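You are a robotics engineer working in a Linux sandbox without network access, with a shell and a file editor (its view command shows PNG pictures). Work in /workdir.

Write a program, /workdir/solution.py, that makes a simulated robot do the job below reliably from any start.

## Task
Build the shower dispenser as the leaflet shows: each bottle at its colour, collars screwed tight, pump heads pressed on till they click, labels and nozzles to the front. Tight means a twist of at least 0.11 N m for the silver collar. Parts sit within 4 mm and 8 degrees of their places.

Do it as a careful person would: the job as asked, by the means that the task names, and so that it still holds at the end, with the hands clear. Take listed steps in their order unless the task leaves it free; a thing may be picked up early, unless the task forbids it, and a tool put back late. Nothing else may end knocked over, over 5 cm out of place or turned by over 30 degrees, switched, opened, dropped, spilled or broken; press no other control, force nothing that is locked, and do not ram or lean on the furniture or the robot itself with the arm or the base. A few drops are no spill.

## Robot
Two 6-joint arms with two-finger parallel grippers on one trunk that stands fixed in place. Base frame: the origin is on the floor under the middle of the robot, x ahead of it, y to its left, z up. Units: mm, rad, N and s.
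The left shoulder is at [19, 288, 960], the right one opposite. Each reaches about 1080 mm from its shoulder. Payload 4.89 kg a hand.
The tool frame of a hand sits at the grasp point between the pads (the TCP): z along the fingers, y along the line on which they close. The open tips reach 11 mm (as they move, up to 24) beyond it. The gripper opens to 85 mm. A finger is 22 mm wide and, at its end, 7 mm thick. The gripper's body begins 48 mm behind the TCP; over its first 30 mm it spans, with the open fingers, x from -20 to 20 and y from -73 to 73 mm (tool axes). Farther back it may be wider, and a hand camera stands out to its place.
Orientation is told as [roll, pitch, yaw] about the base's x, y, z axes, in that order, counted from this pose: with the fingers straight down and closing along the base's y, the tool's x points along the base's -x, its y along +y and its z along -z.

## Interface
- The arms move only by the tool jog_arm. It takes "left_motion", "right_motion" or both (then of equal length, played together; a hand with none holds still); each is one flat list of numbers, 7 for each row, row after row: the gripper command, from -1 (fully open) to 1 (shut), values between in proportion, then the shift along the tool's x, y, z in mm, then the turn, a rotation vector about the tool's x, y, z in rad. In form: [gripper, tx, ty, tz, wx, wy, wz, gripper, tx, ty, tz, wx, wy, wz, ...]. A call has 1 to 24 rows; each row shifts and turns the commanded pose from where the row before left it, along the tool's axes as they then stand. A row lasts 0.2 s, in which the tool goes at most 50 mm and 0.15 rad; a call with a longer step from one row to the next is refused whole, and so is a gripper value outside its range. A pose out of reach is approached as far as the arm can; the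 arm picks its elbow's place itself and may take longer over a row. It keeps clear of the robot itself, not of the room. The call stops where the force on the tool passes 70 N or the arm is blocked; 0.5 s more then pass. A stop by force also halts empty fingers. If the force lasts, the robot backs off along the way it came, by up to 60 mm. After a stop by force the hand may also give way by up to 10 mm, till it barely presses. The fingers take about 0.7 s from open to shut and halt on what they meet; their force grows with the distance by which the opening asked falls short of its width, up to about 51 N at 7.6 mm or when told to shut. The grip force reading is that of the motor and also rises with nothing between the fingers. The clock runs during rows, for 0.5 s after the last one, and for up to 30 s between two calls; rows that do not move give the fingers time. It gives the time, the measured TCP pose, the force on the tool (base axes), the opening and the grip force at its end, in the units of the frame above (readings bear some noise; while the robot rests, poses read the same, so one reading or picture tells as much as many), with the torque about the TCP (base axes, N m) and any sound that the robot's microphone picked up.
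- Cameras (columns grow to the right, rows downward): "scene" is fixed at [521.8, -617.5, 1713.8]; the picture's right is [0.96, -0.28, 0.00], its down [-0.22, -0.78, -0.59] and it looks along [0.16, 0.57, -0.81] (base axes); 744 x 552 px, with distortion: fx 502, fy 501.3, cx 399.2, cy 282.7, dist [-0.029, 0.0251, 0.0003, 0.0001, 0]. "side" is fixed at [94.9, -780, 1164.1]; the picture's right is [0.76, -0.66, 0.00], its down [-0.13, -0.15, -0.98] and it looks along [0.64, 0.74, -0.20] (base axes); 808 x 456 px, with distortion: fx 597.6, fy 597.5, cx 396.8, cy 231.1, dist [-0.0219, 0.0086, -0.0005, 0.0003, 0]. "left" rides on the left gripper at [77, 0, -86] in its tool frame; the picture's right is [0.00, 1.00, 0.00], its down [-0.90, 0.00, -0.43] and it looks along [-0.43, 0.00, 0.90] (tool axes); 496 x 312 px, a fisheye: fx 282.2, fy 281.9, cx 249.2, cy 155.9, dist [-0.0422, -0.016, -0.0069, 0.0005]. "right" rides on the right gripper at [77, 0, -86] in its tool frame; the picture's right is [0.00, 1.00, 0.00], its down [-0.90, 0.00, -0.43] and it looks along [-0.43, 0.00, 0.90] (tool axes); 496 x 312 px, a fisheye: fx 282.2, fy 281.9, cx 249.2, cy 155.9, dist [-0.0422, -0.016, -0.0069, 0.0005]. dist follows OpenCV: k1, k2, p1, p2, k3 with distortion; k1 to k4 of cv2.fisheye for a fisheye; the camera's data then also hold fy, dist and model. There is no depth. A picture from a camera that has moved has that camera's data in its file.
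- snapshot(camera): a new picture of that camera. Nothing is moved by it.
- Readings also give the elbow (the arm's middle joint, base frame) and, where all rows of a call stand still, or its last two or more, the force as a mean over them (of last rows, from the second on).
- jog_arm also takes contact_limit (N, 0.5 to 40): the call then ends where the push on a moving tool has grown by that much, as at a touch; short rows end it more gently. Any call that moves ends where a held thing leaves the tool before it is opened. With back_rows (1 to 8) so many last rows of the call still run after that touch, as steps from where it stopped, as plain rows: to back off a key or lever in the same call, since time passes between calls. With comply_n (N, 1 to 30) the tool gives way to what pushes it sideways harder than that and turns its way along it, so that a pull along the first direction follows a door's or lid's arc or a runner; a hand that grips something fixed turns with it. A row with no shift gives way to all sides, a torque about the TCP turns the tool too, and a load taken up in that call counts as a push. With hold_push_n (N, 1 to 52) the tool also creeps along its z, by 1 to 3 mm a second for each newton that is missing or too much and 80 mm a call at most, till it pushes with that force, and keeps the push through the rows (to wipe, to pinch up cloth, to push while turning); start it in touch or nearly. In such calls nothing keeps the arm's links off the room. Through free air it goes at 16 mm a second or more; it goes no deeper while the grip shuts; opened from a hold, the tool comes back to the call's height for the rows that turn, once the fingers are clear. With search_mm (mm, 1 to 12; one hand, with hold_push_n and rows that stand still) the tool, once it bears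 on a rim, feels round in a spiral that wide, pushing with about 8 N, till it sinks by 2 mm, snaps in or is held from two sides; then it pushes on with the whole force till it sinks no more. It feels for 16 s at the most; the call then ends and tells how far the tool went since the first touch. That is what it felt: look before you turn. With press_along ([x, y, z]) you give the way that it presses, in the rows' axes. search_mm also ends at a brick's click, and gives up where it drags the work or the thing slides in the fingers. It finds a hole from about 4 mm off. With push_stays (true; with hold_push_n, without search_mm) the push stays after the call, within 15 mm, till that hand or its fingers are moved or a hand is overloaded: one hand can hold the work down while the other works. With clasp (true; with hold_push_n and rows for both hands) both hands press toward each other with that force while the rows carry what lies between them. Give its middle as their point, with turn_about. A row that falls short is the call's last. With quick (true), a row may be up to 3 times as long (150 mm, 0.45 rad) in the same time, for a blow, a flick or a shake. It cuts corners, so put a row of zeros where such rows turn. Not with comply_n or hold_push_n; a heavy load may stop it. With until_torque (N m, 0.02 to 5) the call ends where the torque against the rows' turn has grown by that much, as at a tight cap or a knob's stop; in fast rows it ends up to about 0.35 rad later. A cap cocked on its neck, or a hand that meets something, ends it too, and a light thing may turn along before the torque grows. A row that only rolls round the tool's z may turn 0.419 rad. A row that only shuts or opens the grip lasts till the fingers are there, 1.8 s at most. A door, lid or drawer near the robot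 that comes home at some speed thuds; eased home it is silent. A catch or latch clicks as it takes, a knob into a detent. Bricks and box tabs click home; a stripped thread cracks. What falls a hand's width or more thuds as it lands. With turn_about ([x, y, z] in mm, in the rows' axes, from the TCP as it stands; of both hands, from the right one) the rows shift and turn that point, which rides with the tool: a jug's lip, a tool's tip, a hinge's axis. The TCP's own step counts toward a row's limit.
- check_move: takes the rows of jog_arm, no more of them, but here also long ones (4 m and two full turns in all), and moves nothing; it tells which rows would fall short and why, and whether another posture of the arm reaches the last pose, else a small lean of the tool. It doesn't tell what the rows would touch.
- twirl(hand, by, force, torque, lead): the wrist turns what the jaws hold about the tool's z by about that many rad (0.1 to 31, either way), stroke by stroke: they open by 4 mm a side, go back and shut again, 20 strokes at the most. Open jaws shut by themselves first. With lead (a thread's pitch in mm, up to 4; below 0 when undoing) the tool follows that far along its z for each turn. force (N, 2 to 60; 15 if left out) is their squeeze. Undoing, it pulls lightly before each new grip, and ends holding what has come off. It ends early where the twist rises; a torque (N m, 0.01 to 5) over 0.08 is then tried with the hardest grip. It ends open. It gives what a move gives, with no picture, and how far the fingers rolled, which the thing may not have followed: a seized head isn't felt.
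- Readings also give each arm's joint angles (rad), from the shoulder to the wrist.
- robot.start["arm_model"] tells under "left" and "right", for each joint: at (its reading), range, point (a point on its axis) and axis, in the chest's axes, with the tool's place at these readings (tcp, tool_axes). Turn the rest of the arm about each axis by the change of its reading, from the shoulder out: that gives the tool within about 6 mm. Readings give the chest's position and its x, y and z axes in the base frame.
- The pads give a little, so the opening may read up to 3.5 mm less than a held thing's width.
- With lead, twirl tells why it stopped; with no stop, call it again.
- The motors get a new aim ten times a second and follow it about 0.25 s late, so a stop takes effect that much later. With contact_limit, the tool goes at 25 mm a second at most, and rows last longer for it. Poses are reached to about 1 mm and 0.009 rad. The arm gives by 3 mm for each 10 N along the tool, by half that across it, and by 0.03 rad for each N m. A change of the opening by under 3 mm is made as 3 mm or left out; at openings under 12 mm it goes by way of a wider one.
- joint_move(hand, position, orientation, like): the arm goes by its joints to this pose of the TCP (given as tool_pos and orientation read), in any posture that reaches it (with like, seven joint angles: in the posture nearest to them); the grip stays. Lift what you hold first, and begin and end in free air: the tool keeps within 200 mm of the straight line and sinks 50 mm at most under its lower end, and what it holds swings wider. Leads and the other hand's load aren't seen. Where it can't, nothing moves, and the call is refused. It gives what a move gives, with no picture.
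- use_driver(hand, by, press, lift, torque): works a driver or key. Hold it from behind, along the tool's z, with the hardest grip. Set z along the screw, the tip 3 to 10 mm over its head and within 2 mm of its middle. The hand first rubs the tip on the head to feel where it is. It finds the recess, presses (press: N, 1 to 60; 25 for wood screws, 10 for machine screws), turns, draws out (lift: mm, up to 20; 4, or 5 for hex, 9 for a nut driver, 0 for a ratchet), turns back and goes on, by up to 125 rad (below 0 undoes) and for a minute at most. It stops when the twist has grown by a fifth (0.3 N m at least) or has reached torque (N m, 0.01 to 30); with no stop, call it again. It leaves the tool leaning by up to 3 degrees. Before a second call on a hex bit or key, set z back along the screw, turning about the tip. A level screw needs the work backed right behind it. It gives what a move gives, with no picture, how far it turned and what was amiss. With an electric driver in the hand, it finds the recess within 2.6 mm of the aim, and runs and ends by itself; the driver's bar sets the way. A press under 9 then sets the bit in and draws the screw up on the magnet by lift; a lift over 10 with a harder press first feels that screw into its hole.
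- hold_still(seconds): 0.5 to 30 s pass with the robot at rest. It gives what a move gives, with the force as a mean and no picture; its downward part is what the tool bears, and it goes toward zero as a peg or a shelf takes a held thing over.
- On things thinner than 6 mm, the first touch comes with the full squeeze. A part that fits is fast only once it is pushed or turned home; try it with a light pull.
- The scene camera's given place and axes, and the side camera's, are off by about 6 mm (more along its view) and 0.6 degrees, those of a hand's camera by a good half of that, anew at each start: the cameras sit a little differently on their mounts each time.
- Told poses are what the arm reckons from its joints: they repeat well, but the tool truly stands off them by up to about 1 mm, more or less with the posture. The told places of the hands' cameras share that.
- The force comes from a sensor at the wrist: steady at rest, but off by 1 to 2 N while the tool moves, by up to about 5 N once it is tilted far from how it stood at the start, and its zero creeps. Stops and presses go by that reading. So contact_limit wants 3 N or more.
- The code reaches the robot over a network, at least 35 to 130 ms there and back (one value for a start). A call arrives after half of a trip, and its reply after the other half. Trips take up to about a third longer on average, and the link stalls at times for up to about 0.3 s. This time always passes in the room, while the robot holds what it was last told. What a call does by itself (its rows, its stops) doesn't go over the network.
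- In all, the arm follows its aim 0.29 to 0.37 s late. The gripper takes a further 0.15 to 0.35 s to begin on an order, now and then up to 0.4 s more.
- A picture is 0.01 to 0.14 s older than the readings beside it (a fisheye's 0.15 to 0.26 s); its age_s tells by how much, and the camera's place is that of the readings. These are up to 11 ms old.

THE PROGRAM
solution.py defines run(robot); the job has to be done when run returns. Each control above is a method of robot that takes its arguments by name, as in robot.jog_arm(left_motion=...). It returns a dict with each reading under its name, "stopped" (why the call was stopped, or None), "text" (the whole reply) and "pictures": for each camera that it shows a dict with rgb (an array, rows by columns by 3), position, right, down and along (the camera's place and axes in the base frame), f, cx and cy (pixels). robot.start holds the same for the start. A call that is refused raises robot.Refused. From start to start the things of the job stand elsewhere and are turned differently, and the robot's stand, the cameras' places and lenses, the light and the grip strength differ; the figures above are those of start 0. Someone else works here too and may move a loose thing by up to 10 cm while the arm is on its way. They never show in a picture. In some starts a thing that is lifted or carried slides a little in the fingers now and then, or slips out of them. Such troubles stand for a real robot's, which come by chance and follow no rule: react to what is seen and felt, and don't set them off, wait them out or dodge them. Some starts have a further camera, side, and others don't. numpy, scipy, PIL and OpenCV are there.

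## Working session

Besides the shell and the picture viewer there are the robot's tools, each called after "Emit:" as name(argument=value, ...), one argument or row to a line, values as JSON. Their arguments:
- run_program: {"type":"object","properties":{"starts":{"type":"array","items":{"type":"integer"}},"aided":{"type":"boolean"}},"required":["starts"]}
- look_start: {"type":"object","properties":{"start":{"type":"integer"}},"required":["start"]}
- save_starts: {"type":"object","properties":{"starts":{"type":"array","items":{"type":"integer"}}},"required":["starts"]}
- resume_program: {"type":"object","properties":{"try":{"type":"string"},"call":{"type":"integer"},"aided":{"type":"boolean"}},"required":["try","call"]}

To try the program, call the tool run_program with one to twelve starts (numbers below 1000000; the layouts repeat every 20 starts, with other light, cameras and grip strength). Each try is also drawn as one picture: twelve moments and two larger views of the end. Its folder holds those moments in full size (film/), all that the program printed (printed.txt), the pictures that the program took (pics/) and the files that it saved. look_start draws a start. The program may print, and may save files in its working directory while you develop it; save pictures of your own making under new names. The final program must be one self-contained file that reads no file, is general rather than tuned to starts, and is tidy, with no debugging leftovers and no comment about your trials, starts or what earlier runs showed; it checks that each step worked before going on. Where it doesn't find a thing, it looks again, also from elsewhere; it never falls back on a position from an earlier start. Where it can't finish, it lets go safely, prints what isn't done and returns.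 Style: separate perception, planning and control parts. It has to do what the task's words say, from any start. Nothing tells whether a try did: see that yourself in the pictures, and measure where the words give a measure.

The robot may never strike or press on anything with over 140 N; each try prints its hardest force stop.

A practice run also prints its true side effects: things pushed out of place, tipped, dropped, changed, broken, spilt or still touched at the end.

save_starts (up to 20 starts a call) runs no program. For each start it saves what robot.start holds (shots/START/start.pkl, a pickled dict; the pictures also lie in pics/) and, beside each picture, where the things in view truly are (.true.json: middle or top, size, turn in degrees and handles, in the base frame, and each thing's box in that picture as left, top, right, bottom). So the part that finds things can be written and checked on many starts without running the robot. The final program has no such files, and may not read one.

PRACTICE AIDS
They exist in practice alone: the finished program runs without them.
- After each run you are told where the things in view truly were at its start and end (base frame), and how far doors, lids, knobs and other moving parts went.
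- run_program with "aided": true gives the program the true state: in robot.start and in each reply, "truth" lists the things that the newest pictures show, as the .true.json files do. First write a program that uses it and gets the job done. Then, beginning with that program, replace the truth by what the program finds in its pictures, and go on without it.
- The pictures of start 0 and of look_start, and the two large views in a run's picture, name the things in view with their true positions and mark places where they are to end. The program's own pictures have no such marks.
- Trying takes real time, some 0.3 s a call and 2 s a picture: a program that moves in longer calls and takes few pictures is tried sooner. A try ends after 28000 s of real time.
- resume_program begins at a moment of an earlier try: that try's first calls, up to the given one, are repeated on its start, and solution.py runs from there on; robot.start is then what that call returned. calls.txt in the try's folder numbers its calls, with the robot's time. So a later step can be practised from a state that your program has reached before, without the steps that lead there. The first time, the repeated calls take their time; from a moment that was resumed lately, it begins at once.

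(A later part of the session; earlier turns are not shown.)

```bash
    return [frame(at[:3], Rotation.from_euler("ZXY", at[3:]).as_rotvec()) @ FINGERS_DOWN
            for at in np.linspace(*ends, count + 1)[1:-1]] + [goal]


def viewpoint(point, height, yaw, back=40.0, pitch=0.0):
    """A tool pose whose camera looks on a point from the side opposite to the heading yaw."""
    return tool_pose((point[0] - back * np.cos(yaw), point[1] - back * np.sin(yaw), height), yaw, pitch)


def plan_work_place(scene, bottle_reach, pump_reach):
    """A pose for the caddy between the boards, facing the robot, where both arms can do their share."""
    first, second = (board.pose[:3, 3] for board in scene.boards)
    between, play = (first + second) / 2, max(np.linalg.norm(first - second) / 2 - 250, 0)

    def merit(pose):
        spares = [reach.spare(pose @ tool_pose((end, 0, height)))
                  for reach, height in ((bottle_reach, 215), (pump_reach, 245)) for end in (-PITCH, PITCH)]
        return min(*spares, 25) - 0.1 * np.linalg.norm(pose[:2, 3] - between[:2] + (20, 0))

    return max((upright(between[0] - ahead, between[1] + aside, scene.counter, -np.pi / 2)
                for ahead in range(20, 75, 5) for aside in np.linspace(-play, play, 9)), key=merit)


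# ======================================================================================
# Planning: grasps
# ======================================================================================

# pose: the part's, turned as suits its symmetry. grip: the tool in the part's frame.
# stopover: where the part is to be set down first, if it can't go to its seat in this grip.
Grasp = namedtuple("Grasp", "pose grip width opening cost stopover", defaults=[None])


class GraspPlanner:
    """Plans how an arm takes one part and brings it to its seat."""
    HOVER, STEEPEST_LEAN = 55.0, 0.97
    CRAMPED = 30.0  # the cost above which a stopover is the better way

    def __init__(self, scene, reach, part, seat):
        self.scene, self.reach, self.part, self.kind, self.seat = scene, reach, part, part.kind, seat
        self.obstacles = scene.obstacles(part)
        self.board = max(scene.boards, key=lambda board: reach.outward * board.pose[1, 3])

    def plan(self):
        direct = self.direct()
        if direct and direct.cost < self.CRAMPED or not self.kind.pinch or self.part.carrier:
            return direct
        return self.by_pinch() or direct

    @classmethod
    def hover(cls, part, tool):
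        """The pose behind a grasp from which the hand takes its last look."""
        return backed(tool, (skin(part.kind, part.pose)[:, 2].max() + cls.HOVER - tool[2, 3]) / np.cos(lean(tool)))

    def clearance(self, tool, opening):
        """The gap between the hand at this pose and all but the part."""
        near = self.obstacles[np.linalg.norm(self.obstacles - tool[:3, 3], axis=1) < 300]
        return gap_to(finger_solids(int(round(opening))) + PALM, tool, near).min(initial=99)

    def floor_gap(self, tool, opening):
        """The height of the fingers over what lies under them."""
        points = place(tool, np.vstack([solid.points for solid in finger_solids(int(round(opening)))]))
        return np.min(points[:, 2] - self.scene.surface(points))

    def allowed(self, tool):
        """Tells whether the arm gets there with its wrist over the counter and in front of what stands at its back."""
        wrist = place(tool, -self.reach.TOOL * EZ)
        return (self.reach.covers(tool) and self.reach.lowest_joint(tool) > self.scene.counter + 85
                and wrist[0] < max(self.board.pose[0, 3] + 60, tool[0, 3] + 25))

    def pick_cost(self, tool, width):
        """The cost of going in at this pose, and the opening to do it with."""
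        if not self.allowed(tool):
            return np.inf, None
        missed = sum(apart(tool, miss) < 12 and np.linalg.norm(turn_between(tool, miss)) < 0.3 for miss in self.scene.misses)
        options = []
        for gap in (9.0, 4.5):
            opening = min(width + 2 * gap, FULLY_OPEN)
            if self.clearance(self.hover(self.part, tool), opening) > 3:
                tightness = max(6 - self.clearance(tool, opening), 0)
                options.append((3 * tightness + 15 * (tightness > 6) + 2 * (gap < 9) + 20 * missed, opening))
        return min(options, default=(np.inf, None))

    def direct(self):
        """The best grasp from above, for a part that stands as it is to stand at its seat."""
        kind, part, grasps = self.kind, self.part, []
        if tilt(part.pose) > (0.5 if kind is PLATE else 0.02):
            return None
        spins = np.arange(12) * np.pi / 6 - heading(part.pose) if kind.period == 0 else [0, np.pi] if kind is PLATE else [0]
        for spin, (turn, cost) in product(spins, kind.grips):
            pose, grip = part.pose @ upright(0, 0, 0, spin), tool_pose((0, 0, kind.hold + tip_reach(kind.width)), turn)
            grip = backed(grip, max(1 - self.floor_gap(pose @ grip, kind.width), 0))
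            tools = pose @ grip, self.seat @ grip
            if self.reach.covers(tools[1]):
                pick_cost, opening = self.pick_cost(tools[0], kind.width)
                backward = sum(4 * max(abs(heading(tool)) - 1.7, 0) + 0.2 * abs(heading(tool)) for tool in tools)
                turning = 0.5 * abs(heading(tools[0]) - heading(tools[1]))
                grasps.append(Grasp(pose, grip, kind.width, opening, cost + pick_cost + backward + turning))
        return min((grasp for grasp in grasps if grasp.cost < np.inf), key=lambda grasp: grasp.cost, default=None)

    def by_pinch(self):
        """The best grasp that brings a fallen or hemmed-in part nearer to standing upright and free."""
        for cost, tool, opening, pitch, target in sorted(self.pinches(), key=lambda pinch: pinch[0])[:12]:
            grip = inverse(self.part.pose) @ tool
            if self.kind is PUMP and target == 0:
                grasp = self.into_neck(grip, pitch, opening)
            else:
                stopover = self.stopover(grip, pitch, opening)
                grasp = None if stopover is None else Grasp(self.part.pose, grip, self.kind.pinch.width, opening, 0, stopover)
            if grasp:
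                return grasp._replace(cost=self.CRAMPED + cost)
        return None

    def closing_headings(self):
        """Tool headings at which the pads meet two opposite sides of the part."""
        across, along, axis = self.part.pose[:3, :3].T
        if self.kind.period == 0:
            lying = abs(axis[2]) < 0.95
            return np.arctan2(axis[1], axis[0]) + (np.arange(2) * np.pi if lying else np.arange(12) * np.pi / 6)
        lines = [along] if self.kind is HEAD else [line for line in (across, along) if abs(line[2]) < 0.4]
        return [np.arctan2(line[1], line[0]) + turn for line in lines for turn in (-np.pi / 2, np.pi / 2)]

    def pinches(self):
        """Ways to take the part with a leaning tool and tip it: (cost, tool, opening, pitch after, tilt after)."""
        kind, pose, width = self.kind, self.part.pose, self.kind.pinch.width
        point, points = place(pose, kind.pinch.point), skin(kind, pose)
        for yaw, pitch in product(self.closing_headings(), (0, -0.35, 0.35, -0.6, 0.6, -0.8, 0.8)):
            tools = [(depth, tool_pose(point, yaw, pitch) @ frame((aside, 0, depth - tip_reach(width))))
                     for depth in (3.5, 6, 9) for aside in (0, -4, 4, -7, 7)]
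            tools = [(depth, tool) for depth, tool in tools if self.floor_gap(tool, width) > 0.8
                     and gap_to(finger_solids(int(width + 4)) + PALM, tool, points).min() > 0.5]
            leaning = np.arctan2(pose[:2, 2] @ (np.cos(yaw), np.sin(yaw)), pose[2, 2])
            for target in (0, -np.pi / 2, np.pi / 2, np.pi):
                after = pitch + wrap(leaning - target)
                if tools and abs(after) < self.STEEPEST_LEAN:
                    cost, tool = min(((self.hold_cost(tool, after, target) - 0.6 * depth, tool) for depth, tool in tools),
                                     key=lambda option: option[0])
                    pick_cost, opening = self.pick_cost(tool, width)
                    if pick_cost < np.inf:
                        yield cost + pick_cost + 30 * abs(target) + 4 * (pitch ** 2 + after ** 2), tool, opening, after, target

    def hold_cost(self, tool, pitch, target):
        """Tells against a hold that leaves the fingers lower than the part once it is tipped."""
        if self.kind is PUMP and target == 0:
            return 0.0
        tipped = tool_pose((0, 0, 0), 0, pitch)
        tips = place(tipped, finger_solids(int(self.kind.pinch.width))[0].points)[:, 2].min()
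        return 2 * max(skin(self.kind, tipped @ inverse(tool) @ self.part.pose)[:, 2].min() + 1 - tips, 0)

    def into_neck(self, grip, pitch, opening):
        """Turns a pump's frame about its axis so that the leaning hand has room at the seat."""
        def cost(spin):
            tool = self.seat @ upright(0, 0, 0, spin) @ grip
            fits = self.allowed(tool) and self.reach.covers(shifted(tool, 105 * EZ))
            return -min(self.clearance(backed(tool, 4), opening), 4) + tool[:3, 2] @ -EX if fits else np.inf

        spin = upright(0, 0, 0, min(np.arange(24) * np.pi / 12, key=cost))
        if pitch > 0 or cost(heading(spin)) > 0:
            return None
        return Grasp(self.part.pose @ inverse(spin), spin @ grip, self.kind.pinch.width, opening, 0)

    def stopover(self, grip, pitch, opening):
        """The part's pose at the freest place on the arm's board, with its top toward the robot if it lies."""
        options = []
        for x, y in product(range(-100, 101, 20), range(-50, 51, 20)):
            spot = place(self.board.pose, (x, y, BOARD_HEIGHT))
            room = np.linalg.norm(self.obstacles[:, :2] - spot[:2], axis=1).min()
            options.append((0.1 * np.hypot(x, y) - min(room, 50), spot))
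        best, lowest = None, np.inf
        for (cost, spot), yaw in product(sorted(options, key=lambda option: option[0])[:12], np.arange(-8, 8) * np.pi / 8):
            pose = tool_pose((0, 0, 0), yaw, pitch) @ inverse(grip)
            pose = resting(self.kind, shifted(pose, spot - middle(self.kind, pose)), spot[2])
            tool, points = pose @ grip, skin(self.kind, pose)
            cost += 15 * pose[0, 2] - 10 * tool[0, 2] + 2 * abs(self.reach.roll(tool))
            if cost < lowest and self.allowed(tool) and self.scene.surface(points).min() > self.scene.counter:
                room = min(self.clearance(tool, opening), gap_to(self.kind.solids, pose, self.obstacles).min())
                if room > 3 and cost + max(12 - room, 0) < lowest:
                    best, lowest = pose, cost + max(12 - room, 0)
        return best
E
python - <<'E'
p='/workdir/src/4_control.py'; s=open(p).read()
s=s.replace('''    """The part in work is not where it was believed to be; it must be looked for again."""
''','''    """A step has to be begun anew."""


class Lost(Upset):
    """The part in work is not where it was believed to be."""
''')
s=s.replace("self.command, self.held = -1.0, None\n","self.command, self.held, self.held_width = -1.0, None, 0.0\n")
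s=s.replace('''self.opening < self.held.kind.width - 7''','''self.opening < self.held_width - 7''')
s=s.replace('''raise Upset(f"the {part.kind.name} slipped out''','''raise Lost(f"the {part.kind.name} slipped out''')
s=s.replace("self.move(self.pose @ frame(-distance * EZ), step=25.0)","self.move(backed(self.pose, distance), step=25.0)")
a=s.index("class Handling:")
s=s[:a]+'''class Handling:
    """What either hand does with any part."""
    FREE_HEIGHT, LOOK_HEIGHT = 190.0, 230.0  # of the TCP over the counter
    STILL_THERE = 0.42  # the support that a fit at a known place needs

    def __init__(self, scene):
        self.scene = scene

    def go(self, arm, goal):
        """Travels over all that stands on the counter, or with a load over all that is in its way."""
        if arm.held:
            height = self.carrying_height(arm, goal)
            goal = at_height(goal, max(goal[2, 3], height))
        else:
            height = self.scene.counter + self.FREE_HEIGHT
        arm.travel(arm.reach.pulled_in(goal), height)

    def carrying_height(self, arm, goal):
        load = np.vstack([skin(arm.held.kind, arm.held.local), [(-12, 0, 24), (12, 0, 24)]])
        points = np.vstack([load @ tool[:3, :3].T for tool in (arm.pose, goal)])
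        radius = np.linalg.norm(points[:, :2], axis=1).max() + 15 + 100 * (max(lean(arm.pose), lean(goal)) > 0.2)
        return self.scene.passing_height(arm.pose[:3, 3], goal[:3, 3], radius) + 8 - points[:, 2].min()

    # ---- Looking ----

    def look_from(self, arm, poses):
        views = []
        for pose in poses:
            self.go(arm, pose)
            views.append(arm.look())
        return views

    def look_round(self, arm, point, yaws=(0.0, 0.9, -0.9), height=LOOK_HEIGHT):
        """Pictures of a place from several sides."""
        if not arm.held:
            arm.set_opening(FULLY_OPEN)
        return self.look_from(arm, [viewpoint(point, self.scene.counter + height, yaw, height / 6) for yaw in yaws])

    def find(self, arm, kind, near):
        """Looks for one more loose part of a kind: near a point, then round there and all over the work."""
        scene = self.scene
        ring = [near + offset for offset in ((-70, 0, 0), (0, 170, 0), (0, -170, 0))]
        for centre in [near] + ring + [part.pose[:3, 3] for part in scene.boards + [scene.caddy]]:
            if arm.reach.spare(viewpoint(centre, scene.counter + self.LOOK_HEIGHT, 0)) > -100:
                for candidate in scene.sight_stray(self.look_round(arm, centre), kind, centre, (130, 170), 2):
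                    part = self.examine(arm, kind, candidate.middle)
                    if part:
                        return part
        return None

    def examine(self, arm, kind, point):
        """Looks closely for a part of a kind at a point; adds it to the scene if it is there."""
        scene = self.scene
        top = max(scene.passing_height(point, point, 100), scene.counter + (110 if kind.width > 35 else 60))
        views = self.look_round(arm, point, (1.2, 0.0, -1.2), top + 45 - scene.counter)
        for part in scene.sight_stray(views, kind, point, (20, 20), 1):
            scene.parts.append(part)
            if kind in BOTTLES.values() and tilt(part.pose) < 0.02:
                self.find_label(arm, part, views)
            return part
        return None

    def find_label(self, arm, bottle, views):
        """Turns the bottle's frame so that its label is its front, looking from more sides as needed."""
        for yaw in (1.9, -1.9, 1.3, -1.3, None):
            faced = face_label(views, bottle.kind, bottle.pose, self.scene.blockers(bottle.pose, bottle))
            if faced is not None:
                bottle.put(faced)
                return
            if yaw is not None:
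                views = views + self.look_round(arm, bottle.pose[:3, 3], [yaw])

    def confirm(self, view, part):
        """Corrects the pose of a part that is still about where it was; tells whether it is."""
        fit = self.scene.refit([view], part)
        if fit.support > self.STILL_THERE:
            part.put(fit.pose, part.carrier)
        return fit.support > self.STILL_THERE

    def find_again(self, arm, part):
        """Finds the caddy or a board, with all that is on it, after it may have been moved."""
        for offset in ((0, 0, 0), (-80, 0, 0), (0, 90, 0), (0, -90, 0)):
            centre, before, fits = part.pose[:3, 3] + offset, part.pose, []
            views = self.look_round(arm, centre)
            for pose in rough_places(views, part.marks, upright(0, 0, self.scene.counter), np.pi, centre, (130, 130), 3):
                part.put(pose @ upright(0, 0, 0, np.pi * (abs(wrap(heading(pose) - heading(before))) > np.pi / 2)))
                fits.append(self.scene.refit(views, part, reach=6.0))
            best = max(fits, key=lambda fit: fit.support)
            part.put(best.pose if best.support > Scene.FOUND else before)
            if best.support > Scene.FOUND:
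                return views
        raise Trouble(f"the {part.kind.name} was not found again")

    # ---- Taking and placing ----

    def take(self, arm, part, grasp):
        """Takes a part as planned, after a close look at it."""
        part.put(grasp.pose, part.carrier)
        arm.set_opening(grasp.opening)
        self.go(arm, GraspPlanner.hover(part, part.pose @ grasp.grip))
        if not self.confirm(arm.look(), part.carrier or part):
            raise Lost(f"the {part.kind.name} is not where it was")
        tool = part.pose @ grasp.grip
        hover = GraspPlanner.hover(part, tool)
        arm.move(backed(hover, -15))
        blocked = arm.approach(tool) and arm.pose[2, 3] > tool[2, 3] + 2
        if not blocked and self.lies_between_fingers(arm, part):
            arm.set_opening(0)
            if -4.5 < arm.opening - grasp.width < 2:
                slip = (inverse(arm.pose) @ tool)[:3, 3] * (1, 0, 1)
                part.local, part.carrier = frame(slip) @ inverse(grasp.grip), arm
                arm.held, arm.held_width = part, arm.opening
                return
            arm.set_opening(grasp.opening)
        self.scene.misses.append(tool)
        arm.move(hover)
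        raise Lost(f"the {part.kind.name} could not be taken")

    def lies_between_fingers(self, arm, part):
        seen = part.carrier or part
        fit = self.scene.refit([arm.look()], seen)
        return fit.edges < 30 or fit.support > 0.3 and apart(fit.pose, seen.pose) < 4.5

    def check_grip(self, arm, view, doubted):
        """Corrects the held part's pose where the picture shows that it has slid."""
        part, (across, closing, along) = arm.held, arm.pose[:3, :3].T
        pinch = place(inverse(part.pose), place(arm.pose, 16 * EZ))
        free = freedoms([2 * across, 3 * along], [0.08 * closing] + [0.4 * along] * (part.kind is HEAD), pinch)
        marks = {COLLAR.name: COLLAR.top, PUMP.name: PUMP.strays[0].marks}.get(part.kind.name, part.kind.marks)
        fit = fit_marks([view.unladen()], marks, part.pose, free, reach=6.0)
        slid = apart(fit.pose, part.pose)
        if doubted and fit.support > 0.5 and slid > 1.5 or fit.support > 0.65 and slid > 3 and part.kind is not PUMP:
            part.put(fit.pose, arm)
        elif fit.support > 0.6 and part.kind is HEAD:
            part.put(part.pose @ upright(0, 0, 0, wrap(heading(fit.pose) - heading(part.pose))), arm)
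        return fit

    @staticmethod
    def holding_at(arm, pose):
        """The tool pose that brings the held part to a pose."""
        return pose @ inverse(arm.held.local)

    def lower_into(self, arm, pose, slack):
        """Lowers the held part till it rests; tells whether that was at the pose, within slack."""
        tool = self.holding_at(arm, pose)
        arm.move(at_height(tool, arm.pose[2, 3]))
        touched = arm.approach(tool, beyond=8.0)
        if touched and slack < arm.pose[2, 3] - tool[2, 3] < 32:
            arm.feel_in()
        return touched and arm.pose[2, 3] - tool[2, 3] < slack

    @staticmethod
    def let_go(arm):
        """Releases the held part and draws the fingers back till they are clear of it."""
        part = arm.held
        arm.release()
        arm.back_off(35 - place(inverse(arm.pose), skin(part.kind, part.pose))[:, 2].min())

    def set_down(self, arm, pose):
        """Sets the held part down on a free place."""
        tool = self.holding_at(arm, pose)
        self.go(arm, shifted(tool, 20 * EZ))
        if arm.pose[2, 3] > tool[2, 3] + 40 and arm.held.kind is not PUMP:
            arm.move(shifted(tool, 30 * EZ), step=25.0)
        arm.approach(tool, beyond=8.0)
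        arm.back_off(1.5)
        self.let_go(arm)
'''
s=s.replace('''    def approach(self, goal, limit=6.0):
        """Goes slowly toward goal, the last bit more slowly still; tells whether it met something."""
        way = goal[:3, 3] - self.pose[:3, 3]
        near = shifted(goal, -unit(way) * min(np.linalg.norm(way), 14))
        poses = straight_way(self.pose, near, self.reach, 5.0) + straight_way(near, goal, self.reach, 3.0)
        return self.play(self._steps(poses + [goal] * 2), contact_limit=limit)''','''    def approach(self, goal, beyond=0.0):
        """Goes slowly to goal and on downward by beyond; tells whether it met something."""
        way = goal[:3, 3] - self.pose[:3, 3]
        near, end = shifted(goal, -unit(way) * min(np.linalg.norm(way), 9)), shifted(goal, -beyond * EZ)
        poses = straight_way(self.pose, near, self.reach, 5.0) + straight_way(near, end, self.reach, 3.0)
        return self.play(self._steps(poses + [end] * 2), contact_limit=6.0)''')
s=s.replace('''    def release(self, gap=7.0):''','''    def release(self):''').replace("self.set_opening(self.opening + 2 * gap)","self.set_opening(self.opening + 14)")
open(p,'w').write(s)
E
cat > src/5_job.py <<'E'


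# ======================================================================================
# The job, in the leaflet's order
# ======================================================================================

class Job(Handling):
    """Builds the dispenser: one arm sets in the bottles and the plate, the other the rest."""
    ATTEMPTS = 9
    SEATED, TIGHT = 0.11, 0.185  # N m: at which a collar is felt to seat, and to which it is tightened
    HARDEST_PRESS = 58.0

    def __init__(self, robot):
        super().__init__(Scene())
        self.arms = [Arm(robot, side) for side in ("left", "right")]
        self.bottle_arm = self.pump_arm = self.bottle_board = self.pump_board = self.taken_from = None
        self.survey_views, self.colours, self.stacks = [], [], {pocket: [] for pocket in range(3)}

    def steps(self):
        return [("surveying the counter", self.survey), ("setting out the caddy", self.set_out_caddy),
                ("the bottles", self.fit_bottles), ("the lock plate", self.fit_plate), ("the pumps", self.fit_pumps),
                ("the collars", self.fit_collars), ("the pump heads", self.fit_heads)]

    @staticmethod
    def park(arm):
        arm.travel(tool_pose((480, arm.reach.base[1], 1150)), min(arm.pose[2, 3] + 160, 1060))

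    def finish(self):
        """Sets down what is still held and takes both hands away."""
        for arm in self.arms:
            if arm.held:
                self.set_down(arm, self.taken_from)
            self.park(arm)

    # ---- Survey ----

    def survey(self):
        """Finds the boards, calibrates the hand cameras and shares the work out between the arms."""
        scene = self.scene
        views = {arm: self.survey_side(arm) for arm in self.arms}
        between = np.mean([board.pose[:3, 3] for board in scene.boards], axis=0)
        scene.counter = between[2]
        scene.counter = np.mean([self.calibrate_camera(arm, views[arm], between) for arm in self.arms])
        for arm, board in zip(self.arms, scene.boards):
            board.put(at_height(board.pose, scene.counter))
            board.put(scene.refit(views[arm], board, reach=9.0).pose)
        bottles = [sum(len(scene.sight_upright(views[arm], kind, board.pose[:3, 3], 1)) for kind in BOTTLES.values())
                   for arm, board in zip(self.arms, scene.boards)]
        order = 1 if bottles[0] >= bottles[1] else -1
        (self.bottle_arm, self.pump_arm), (self.bottle_board, self.pump_board) = self.arms[::order], scene.boards[::order]
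        self.bottle_board.kind, self.pump_board.kind = BOTTLE_BOARD, PUMP_BOARD
        scene.parts += [Part(PUMP, upright(x, HOLDER_ROW, PUMP_IN_HOLDER), self.pump_board) for x in BOARD_COLUMNS]
        scene.caddy = Part(CADDY, upright(*between[:2], scene.counter))
        self.survey_views = sum(views.values(), [])

    def survey_side(self, arm):
        views, side = [], arm.reach.outward
        for x, y in ((560, 330), (560, 170), (680, 300), (440, 300), (560, 520)):
            arm.travel(arm.reach.pulled_in(tool_pose((x, side * y, 1130))), 1100)
            views.append(arm.look())
            board = None if len(views) < 2 else find_board(views, (650, side * 330), (220, 260), range(760, 940, 25))
            if board is not None:
                self.scene.boards.append(Part(BOARD, board))
                self.park(arm)
                return views
        raise Trouble(f"no board was found on the {arm.side}")

    def calibrate_camera(self, arm, views, between):
        """Adds pictures of the bare counter from several sides to views; gives the counter's height."""
        for offset in ((-20, 0, 0), (-60, 0, 0)):
            spot = arm.reach.pulled_in(tool_pose(between + offset + 215 * EZ))[:3, 3]
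            views += self.look_from(arm, [viewpoint(spot, between[2] + height, yaw, back, pitch) for height, yaw, back, pitch
                                          in ((212, 0, 0, 0), (190, 1.5, 0, 0), (190, 0, 90, 0.6), (190, -1.5, 0, 0))])
            counter = calibrate(views, spot, between[2])
            if counter is not None:
                self.park(arm)
                return counter
        raise Trouble(f"the {arm.side} camera could not be calibrated")

    # ---- The caddy ----

    def set_out_caddy(self):
        """Stands the caddy between the boards with its tags toward the robot, and reads them."""
        scene, caddy, views = self.scene, self.scene.caddy, self.survey_views
        work_place = plan_work_place(scene, self.bottle_arm.reach, self.pump_arm.reach)
        guesses = rough_places(views, CADDY.marks, upright(0, 0, scene.counter), np.pi, caddy.pose[:3, 3], (160, 200), 3)
        fit = max((fit_marks(views, CADDY.marks, guess, reach=6.0) for guess in guesses), key=lambda fit: fit.support)
        arm = max(self.arms, key=lambda arm: arm.reach.spare(tool_pose(fit.pose[:3, 3])))
        scene.parts.append(caddy)
        if fit.support > Scene.FOUND:
            caddy.put(fit.pose)
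        else:
            views = self.find_again(arm, caddy)
        for _ in range(self.ATTEMPTS):
            self.colours = self.face_tags(views)
            handy = apart(caddy.pose, work_place) < 15 and abs(wrap(heading(caddy.pose) - heading(work_place))) < 0.12
            if handy and self.colours:
                self.park(arm)
                return
            try:
                arm = self.move_caddy(arm, work_place)
                views = self.look_from(arm, [viewpoint(work_place[:3, 3], scene.counter + 170, 0, 60, 0.3)])
                if not self.confirm(views[0], caddy):
                    raise Lost("the caddy is not where it was put")
            except Upset as upset:
                print(f"Looking again: {upset}.")
                views = self.find_again(arm, caddy)
        raise Trouble("the caddy could not be set out with its tags in view")

    def face_tags(self, views):
        """Makes the caddy's front the side with the tags, or else the side that is turned away."""
        caddy = self.scene.caddy
        for side in sorted((caddy.pose @ upright(0, 0, 0, turn) for turn in (0, np.pi)), key=lambda pose: -pose[0, 1]):
            caddy.put(side)
            colours = read_tags(views, side)
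            if colours:
                return colours
        return None

    def move_caddy(self, arm, goal):
        """Carries the caddy low to the goal, where there is room to turn it; gives the arm that did."""
        caddy = self.scene.caddy
        grasp = GraspPlanner(self.scene, arm.reach, caddy, goal).plan()
        if grasp is None:
            self.park(arm)
            arm = next(other for other in self.arms if other is not arm)
            grasp = self.plan_grasp(arm, caddy, goal)
        self.taken_from = caddy.pose
        self.take(arm, caddy, grasp)
        tool = self.holding_at(arm, goal)
        height = tool[2, 3] + 35
        arm.travel(at_height(shifted(arm.pose, (tool - arm.pose)[:3, 3]), height), height, step=25.0)
        arm.move(at_height(tool, height))
        arm.approach(tool, beyond=8.0)
        self.let_go(arm)
        caddy.put(at_height(levelled(caddy.pose), self.scene.counter))
        return arm

    # ---- Building a part in ----

    @staticmethod
    def seat(pocket, height):
        """A pose in the caddy's frame."""
        return upright((pocket - 1) * PITCH, 0, POCKET_FLOOR + height)

    def plan_grasp(self, arm, part, goal):
        grasp = GraspPlanner(self.scene, arm.reach, part, goal).plan()
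        if grasp is None:
            raise Trouble(f"the {part.kind.name} or its place can't be got at")
        return grasp

    def effort(self, arm, part, seat):
        caddy = self.scene.caddy.pose
        grasp = GraspPlanner(self.scene, arm.reach, part, caddy @ seat).direct()
        return (100 if grasp is None else grasp.cost) + 0.05 * apart(part.pose, caddy)

    def build_in(self, arm, kind, seat, fit_in):
        """Takes a loose part of a kind and has fit_in bring it to its seat; starts anew after an upset."""
        scene = self.scene
        near = (self.bottle_board if arm is self.bottle_arm else self.pump_board).pose[:3, 3]
        for _ in range(self.ATTEMPTS):
            if not scene.loose(kind) and not self.find(arm, kind, near):
                raise Trouble(f"no {kind.name} was found")
            part = min(scene.loose(kind), key=lambda part: self.effort(arm, part, seat))
            grasp, self.taken_from = self.plan_grasp(arm, part, scene.caddy.pose @ seat), part.pose
            try:
                self.take(arm, part, grasp)
                if grasp.stopover is None:
                    fit_in(arm, part)
                    return part
                print(f"Setting the {kind.name} down to take it anew.")
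                self.set_down(arm, grasp.stopover)
                self.look_afresh(arm, part)
            except Upset as upset:
                print(f"Starting anew: {upset}.")
                near = part.middle
                self.recover(arm, part, isinstance(upset, Lost))
        raise Trouble(f"a {kind.name} could not be built in")

    def look_afresh(self, arm, part):
        self.scene.parts.remove(part)
        if not self.examine(arm, part.kind, part.middle):
            self.find(arm, part.kind, part.middle)

    def recover(self, arm, part, lost):
        """Frees the hand and finds out where the part now is."""
        if arm.held:
            self.set_down(arm, self.taken_from)
            if part.kind is PUMP and tilt(self.taken_from) < 0.02:
                part.put(self.taken_from, self.pump_board)
            else:
                self.look_afresh(arm, part)
        elif lost:
            board = part.carrier
            if board:
                before = board.pose
                self.find_again(arm, board)
            if not board or apart(board.pose, before) < 3:
                self.scene.parts.remove(part)
                self.find(arm, part.kind, part.middle)

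    def aim(self, arm, seat, below, peek, doubted):
        """Brings the held part near its seat and looks; gives where the seat lies on the parts below."""
        caddy = self.scene.caddy
        for _ in range(3):
            over = self.holding_at(arm, caddy.pose @ seat)
            over = at_height(over, self.carrying_height(arm, over))
            self.go(arm, shifted(over, caddy.pose[:3, :3] @ peek))
            view = arm.look()
            if self.confirm(view, caddy):
                break
            self.find_again(arm, caddy)
        self.check_grip(arm, view, doubted)
        for part in below:
            fit = self.scene.refit([view], part, part.kind.top, freedoms([1.5 * EX, 1.5 * EY]), reach=2.5)
            if fit.support > 0.5:
                part.put(fit.pose, caddy)
        centre = np.mean([part.local[:3, 3] for part in below] or [seat[:3, 3]], axis=0)
        return caddy.pose @ shifted(seat, (centre - seat[:3, 3]) * (1, 1, 0))

    def set_on(self, arm, seat, below, peek, slack):
        """Lowers the held part on to its seat, and keeps hold of it."""
        for attempt in range(3):
            if self.lower_into(arm, self.aim(arm, seat, below, peek, attempt > 0), slack):
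                return
            print(f"The {arm.held.kind.name} did not go home; aiming again.")
            arm.move(at_height(arm.pose, self.carrying_height(arm, arm.pose)), step=20.0)
            self.find_again(arm, self.scene.caddy)
        raise Upset(f"the {arm.held.kind.name} would not go home")

    def leave(self, arm, seat):
        """Lets go of a part that is now one with the caddy."""
        part = arm.held
        self.let_go(arm)
        part.local, part.carrier, part.marks = seat, self.scene.caddy, part.kind.marks

    def inspect(self, arm, part, marks=None, free=SLIDES_AND_TURNS, yaw=0.0):
        """Looks, from more sides if need be, whether a part has stayed at its seat; gives the views."""
        scene, views = self.scene, []
        for turn in (0.0, 0.8, -0.8):
            views += self.look_from(arm, [viewpoint(part.pose[:3, 3], scene.counter + 200, yaw + turn, 0)])
            if not self.confirm(views[-1], scene.caddy):
                views = self.find_again(arm, scene.caddy)
            fit = scene.refit(views, part, marks, free)
            if fit.support > 0.4 and apart(fit.pose, part.pose) < 4.5 and abs(fit.pose[2, 3] - part.pose[2, 3]) < 6:
                part.put(fit.pose, scene.caddy)
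                return views
        part.put(part.pose)
        raise Lost(f"the {part.kind.name} is not at its seat")

    # ---- Bottles and plate ----

    def fit_bottles(self):
        arm, scene, centre = self.bottle_arm, self.scene, self.bottle_board.pose[:3, 3]
        views = self.look_round(arm, place(self.bottle_board.pose, 20 * EY))
        scene.parts = [part for part in scene.parts if part.kind not in BOTTLES.values()]
        bottles = [part for kind in BOTTLES.values() for part in scene.sight_upright(views, kind, centre, 1)]
        scene.sight_upright(views, PLATE, centre, 1)
        for bottle in bottles:
            self.find_label(arm, bottle, views)
        waiting = {pocket: BOTTLES[colour] for pocket, colour in enumerate(self.colours)}
        while waiting:
            pocket = min(waiting, key=lambda pocket: min(
                [self.effort(arm, part, self.seat(pocket, 0)) for part in scene.loose(waiting[pocket])], default=0))
            self.stacks[pocket].append(self.build_in(arm, waiting.pop(pocket), self.seat(pocket, 0),
                                                     partial(self.fit_bottle, self.seat(pocket, 0))))

    def fit_bottle(self, seat, arm, bottle):
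        self.set_on(arm, seat, [], (0, 0, 0), slack=14)
        self.leave(arm, seat)
        views, front = self.inspect(arm, bottle), bottle.pose
        self.find_label(arm, bottle, views)
        if abs(wrap(heading(bottle.pose) - heading(front))) > 0.1:
            raise Upset(f"the label of the {bottle.kind.name} is not at the front")
        bottle.put(front, self.scene.caddy)

    def fit_plate(self):
        seat = self.seat(1, SHOULDER)

        def fit_in(arm, plate):
            self.set_on(arm, seat, [stack[0] for stack in self.stacks.values()], (0, -70, 10), slack=6)
            self.leave(arm, seat)
            self.inspect(arm, plate, free=freedoms([3 * EX, 3 * EY, 3 * EZ], [0.05 * EX, 0.05 * EZ]))
            plate.local = seat

        self.build_in(self.bottle_arm, PLATE, seat, fit_in)
        self.park(self.bottle_arm)

    # ---- Pumps, collars and heads ----

    def top_each_bottle(self, kind, height, fit_in):
        """Builds a part in on each bottle, the farthest first, which leaves the hand most room."""
        for pocket in sorted(self.stacks, key=lambda pocket: -apart(self.stacks[pocket][0].pose, self.pump_board.pose)):
            seat, stack = self.seat(pocket, height), self.stacks[pocket]
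            stack.append(self.build_in(self.pump_arm, kind, seat, partial(fit_in, seat, stack[-1])))

    def fit_pumps(self):
        centre = self.pump_board.pose[:3, 3]
        views = self.look_round(self.pump_arm, centre)
        self.confirm(views[0], self.pump_board)
        for kind in (COLLAR, HEAD):
            self.scene.sight_upright(views, kind, centre, 3)
        self.top_each_bottle(PUMP, NECK_TOP - PUMP_FLANGE, self.fit_pump)

    def fit_pump(self, seat, bottle, arm, pump):
        self.set_on(arm, seat, [bottle], (0, 0, 0), slack=10)
        self.leave(arm, centred_on(seat, bottle.local))
        self.inspect(arm, pump, PUMP.top, SLIDES)

    def fit_collars(self):
        self.top_each_bottle(COLLAR, COLLAR_SEAT, self.fit_collar)

    def fit_collar(self, seat, pump, arm, collar):
        self.set_on(arm, shifted(seat, THREAD_LEAD * THREAD_ANGLE / (2 * np.pi) * EZ), [pump], (0, 15, 18), slack=5)
        self.screw_tight(arm)
        self.leave(arm, centred_on(seat, pump.local))

    def screw_tight(self, arm):
        """Screws the held collar down stroke by stroke, slowly near its seat, and tightens it."""
        turned, unloaded = 0.0, arm.moment[2]
        while turned < THREAD_ANGLE + 9:
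            free_run = THREAD_ANGLE - 0.6 - turned
            fast = free_run > 0.1
            if arm.roll_left < (0.5 if fast else 1.7):
                unloaded = self.regrip(arm)
            before = arm.roll_left
            seated = arm.roll(min(before, free_run if fast else 1.2), 0.3 if fast else 0.06, THREAD_LEAD,
                              until_torque=self.SEATED)
            tight = seated and self.tighten(arm, unloaded)
            turned += before - arm.roll_left
            if tight and turned < THREAD_ANGLE - 4:
                raise Trouble("a collar jammed before it was down")
            if tight:
                return
        raise Trouble("a collar did not get tight")

    def tighten(self, arm, unloaded):
        """Turns on in small steps; tells whether the twist then grew to tight."""
        twists = [0.0]
        while arm.roll_left > 0 and len(twists) < 24:
            arm.roll(0.025)
            twists.append(arm.moment[2] - unloaded)
            if np.mean(twists[-2:]) > self.TIGHT or twists[-1] > 1.3 * self.TIGHT:
                return True
        return False

    @staticmethod
    def regrip(arm):
        """Opens the fingers a little, winds the wrist back and takes hold again; gives the unloaded twist."""
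        part, arm.held = arm.held, None
        arm.set_opening(part.kind.width + 10)
        unloaded = arm.moment[2]
        arm.roll(arm.roll_left - 2 * arm.ROLL_RANGE)
        unloaded = (unloaded + arm.moment[2]) / 2
        arm.set_opening(0)
        arm.held = part
        return unloaded

    def fit_heads(self):
        self.top_each_bottle(HEAD, HEAD_SEAT, self.fit_head)

    def fit_head(self, seat, collar, arm, head):
        self.set_on(arm, shifted(seat, HEAD_TRAVEL * EZ), [collar], (0, 15, 18), slack=7)
        clicked = self.press_home(arm)
        self.leave(arm, centred_on(seat, collar.local))
        if not clicked:
            arm.set_opening(0)
            arm.approach(at_height(arm.pose, head.pose[2, 3] + HEAD_HEIGHT + tip_reach(0)), beyond=3.0)
            clicked = self.press_home(arm)
            arm.back_off(30)
        if not clicked:
            raise Trouble("a pump head did not click home")
        self.true_up(arm, head)

    def press_home(self, arm):
        """Presses straight down, ever harder, till there is a click; then eases off."""
        unloaded, clicked = arm.force[2], False
        for _ in range(14):
            arm.play([(0, 0, 2.5, 0, 0, 0)])
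            clicked = "snap" in arm.heard or "click" in arm.heard
            if clicked or arm.force[2] - unloaded > self.HARDEST_PRESS - 8:
                break
        arm.play([(0, 0, -0.3 * max(arm.force[2] - unloaded, 0), 0, 0, 0)])
        return clicked

    def true_up(self, arm, head):
        """Looks where a seated head's nozzle points, and turns it to the front if it is off."""
        caddy = self.scene.caddy
        for _ in range(3):
            self.inspect(arm, head, yaw=heading(caddy.pose))
            if abs(heading(head.local)) < 0.07:
                return
            print("Turning a nozzle to the front.")
            tool = head.pose @ tool_pose((0, 0, HEAD.hold + tip_reach(HEAD.width)), np.pi / 2)
            arm.set_opening(HEAD.width + 14)
            self.go(arm, backed(tool, 35))
            arm.approach(tool)
            arm.set_opening(0)
            arm.roll(heading(head.local), 0.05, until_torque=0.25)
            arm.set_opening(HEAD.width + 14)
            arm.back_off(45)
            head.local = upright(*head.local[:3, 3])
        raise Trouble("a nozzle could not be turned to the front")


def run(robot):
    job = Job(robot)
    steps = job.steps()
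    try:
        while steps:
            steps[0][1]()
            steps.pop(0)
        print("The dispenser is built.")
    except (Trouble, robot.Refused) as trouble:
        print(f"Stopped: {trouble}. Not done: {', '.join(name for name, _ in steps)}.")
    try:
        job.finish()
    except (Trouble, robot.Refused) as trouble:
        print(f"The hands could not be taken clear: {trouble}.")
E
python - <<'E'
p='/workdir/src/1_geometry.py'; s=open(p).read()
s=s.replace('''def levelled(pose):
    return upright(*pose[:3, 3], heading(pose))
''','')
s=s.replace('''def tilt(pose):''','''def levelled(pose):
    return upright(*pose[:3, 3], heading(pose))


def centred_on(pose, other):
    """The pose shifted on the level till it stands right over the other."""
    return shifted(pose, (other - pose)[:3, 3] * (1, 1, 0))


def tilt(pose):''')
s=s.rstrip('\n')+'\n'
open(p,'w').write(s)
p='/workdir/dev/harness.py'; s=open(p).read()
s=s.replace("_wrap(Handling, 'refit', lambda f, job,","_wrap(Scene, 'refit', lambda f, job,")
s=s.replace("_wrap(Handling, 'recognise', lambda r, job, views, kind, *a, **k: _log(f\"#{_S['n']} recognise {kind.name}\"","for _n in ('sight_upright', 'sight_stray'): _wrap(Scene, _n, lambda r, job, views, kind, *a, **k: _log(f\"#{_S['n']} sight {kind.name}\"")
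s=s.replace("def _check_grip(job, arm, view):\n    before = arm.held.pose; f = _cg(job, arm, view)","def _check_grip(job, arm, view, doubted):\n    before = arm.held.pose; f = _cg(job, arm, view, doubted)")
s=s.replace("'stand_up')","'examine', 'true_up')")
s=s.replace("_log(f'took {part.kind.name} w {arm.opening} yaw {np.degrees(heading(arm.pose)):.0f} at'","_log(f'took {part.kind.name} w {arm.opening} yaw {np.degrees(heading(arm.pose)):.0f} lean {np.degrees(lean(arm.pose)):.0f} cost {a[0].cost:.0f} at'")
s=s.replace('''            c[2] = x['foot_top_z'][0]; d = pose[:3, 3] - c
''','''            c[2] = x['foot_top_z'][0]; d = pose[:3, 3] - c
            if tilt(pose) > .5 or x['tilt'] > 30: d = middle(kind, pose) - x['centre']
''')
open(p,'w').write(s)
E
cat > dev/plan.py <<'E'
exec(open('/workdir/dev/off.py').read())
start=pickle.load(open('/workdir/shots/7/start.pkl','rb'))
def scene_of(p):
    sc=Scene(); sc.counter=p['counter']; sc.boards=[Part(BOTTLE_BOARD,p['boards'][0]),Part(PUMP_BOARD,p['boards'][1])]
    sc.parts=[Part(KINDS[n],T) for n,T,c in p['parts'] if c!='Arm']; sc.caddy=[q for q in sc.parts if q.kind is CADDY][0]; return sc
if __name__=='__main__':
  for r in runs('010'):
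    D=[(l.split('DROP ')[1].split(' [')[0],np.array(l.split('[')[1].split(']')[0].split(),float),int(l.split()[-1])) for l in open(f'/workdir/runs/{r.name}/log.txt') if 'DROP' in l]
    for name,to,n in D:
        if not any(name.endswith(w) for w in sys.argv[1:]): continue
        kind=KINDS[name]; sc=scene_of(r[n]); reach=Reach(start,r[n]['side']); t0=time.time()
        for part in sc.sight_stray([r[n-k]['v'] for k in (0,1,2)],kind,to,(130,170),1):
            sc.parts.append(part); t1=time.time()
            seat=sc.caddy.pose@upright(0,0,10+{'pump':15.5,'collar':101,'pump head':128,'lock plate':85}.get(name,0))
            g=GraspPlanner(sc,reach,part,seat).plan(); s='NONE'
            if g:
                a=g.pose@g.grip; b=(seat if g.stopover is None else g.stopover)@g.grip
                s=f"c{g.cost:.0f} pick {np.degrees(heading(a)):.0f}/{np.degrees(lean(a)):.0f} place {np.degrees(heading(b)):.0f}/{np.degrees(lean(b)):.0f} "+('direct' if g.stopover is None else f'stop t{np.degrees(tilt(g.stopover)):.0f} {g.stopover[:2,3].round()}')
            print(r.name[-2:],n,name[-6:],part.middle.round(),f't{np.degrees(tilt(part.pose)):.0f} ax{np.degrees(np.arctan2(part.pose[1,2],part.pose[0,2])):.0f}',s,f'{t1-t0:.0f}+{time.time()-t1:.0f}s',flush=True)
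E
./build.sh; (python dev/plan.py collar head > /tmp/o1 2>&1 &  python dev/plan.py pump bottle plate > /tmp/o2 2>&1; wait); cat /tmp/o1 /tmp/o2 | cut -c1-150
```

```text
1799 solution.py
46 41 p head [546.  -3. 848.] t178 ax-4 NONE 5+0s
46 46 collar [ 465. -276.  866.] t98 ax180 c32 pick -0/46 place -180/52 stop t0 [ 605. -138.] 3+0s
46 56 p head [546.  -3. 848.] t178 ax-16 NONE 5+0s
46 61 collar [ 604. -198.  854.] t0 ax0 c0 pick -0/0 place -1/0 direct 3+0s
46 71 p head [ 593. -222.  855.] t0 ax0 c1 pick 61/0 place -1/0 direct 6+0s
46 76 collar [ 608. -187.  854.] t0 ax0 c0 pick -0/0 place -1/0 direct 3+0s
47 41 p head [ 544. -148.  855.] t0 ax0 c3 pick 115/0 place -1/0 direct 6+0s
47 46 collar [513. -84. 846.] t0 ax0 c0 pick -0/0 place -1/0 direct 3+0s
47 56 p head [ 514. -175.  855.] t0 ax0 c4 pick 106/0 place 14/0 direct 6+0s
47 61 collar [433.  51. 853.] t85 ax0 c32 pick 0/46 place -0/39 stop t0 [ 615. -216.] 3+0s
47 71 p head [ 527. -150.  858.] t8 ax50 c25 pick -47/0 place 90/1 stop t8 [ 545. -217.] 6+0s
47 76 collar [512. -81. 846.] t0 ax0 c0 pick -0/0 place -1/0 direct 3+0s
51 42 collar [617. -79. 855.] t0 ax0 c17 pick 30/0 place 0/0 direct 3+0s
52 41 p head [ 616. -143.  855.] t0 ax0 c17 pick 13/0 place -29/0 direct 6+0s
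52 46 collar [ 553. -102.  850.] t9 ax159 c26 pick -171/20 place -22/12 stop t5 [ 608. -245.] 4+1s
52 57 collar [ 553. -101.  850.] t5 ax175 c26 pick 175/0 place -90/5 stop t0 [ 672. -169.] 3+0s
52 68 collar [ 626. -195.  854.] t0 ax0 c0 pick -30/0 place -0/0 direct 4+0s
46 23  plate [557. 177. 855.] t24 ax89 c1 pick -38/24 place -91/0 direct 3+0s
46 28 bottle [620. 309. 871.] t90 ax9 NONE 6+0s
46 51 pump [ 625. -184.  855.] t86 ax-27 c128 pick -27/20 place 90/16 stop t90 [ 601. -234.] 3+0s
46 66 pump [ 624. -184.  855.] t86 ax-27 c126 pick 153/20 place -22/16 stop t90 [ 693. -223.] 3+0s
47 23  plate [543. 317. 853.] t9 ax-92 c41 pick 23/9 place 89/0 direct 3+0s
47 28 bottle [549. 260. 873.] t84 ax92 c72 pick 92/20 place 158/14 stop t90 [616. 194.] 6+0s
47 33 bottle [625. 173. 868.] t80 ax75 c72 pick 75/0 place 158/10 stop t90 [645. 372.] 6+0s
47 51 pump [ 587. -202.  856.] t86 ax38 NONE 3+0s
47 66 pump [ 587. -123.  848.] t92 ax55 c135 pick 55/20 place -158/22 stop t90 [ 610. -274.] 3+0s
51 23  plate [529. 444. 837.] t2 ax-79 c14 pick -90/2 place -90/0 direct 3+0s
51 33 bottle [539. 330. 871.] t83 ax-76 c72 pick -75/0 place 158/7 stop t90 [712. 399.] 6+0s
51 47 pump [555. -29. 854.] t102 ax-117 c74 pick -117/0 place 68/12 stop t90 [ 646. -166.] 3+0s
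51 54 pump [555. -29. 852.] t101 ax-118 c74 pick -118/0 place -158/11 stop t90 [ 704. -151.] 3+0s
52 23  plate [518. 246. 841.] t10 ax177 c1 pick -56/10 place -90/0 direct 3+0s
52 28 bottle [581. 269. 869.] t92 ax-22 c72 pick -22/0 place -158/2 stop t90 [670. 287.] 6+0s
52 51 pump [ 702. -159.  856.] t82 ax128 c48 pick -52/34 place 179/47 direct 3+0s
52 62 pump [ 705. -163.  856.] t84 ax127 c115 pick -53/20 place 22/26 stop t90 [ 705. -144.] 4+0s
```

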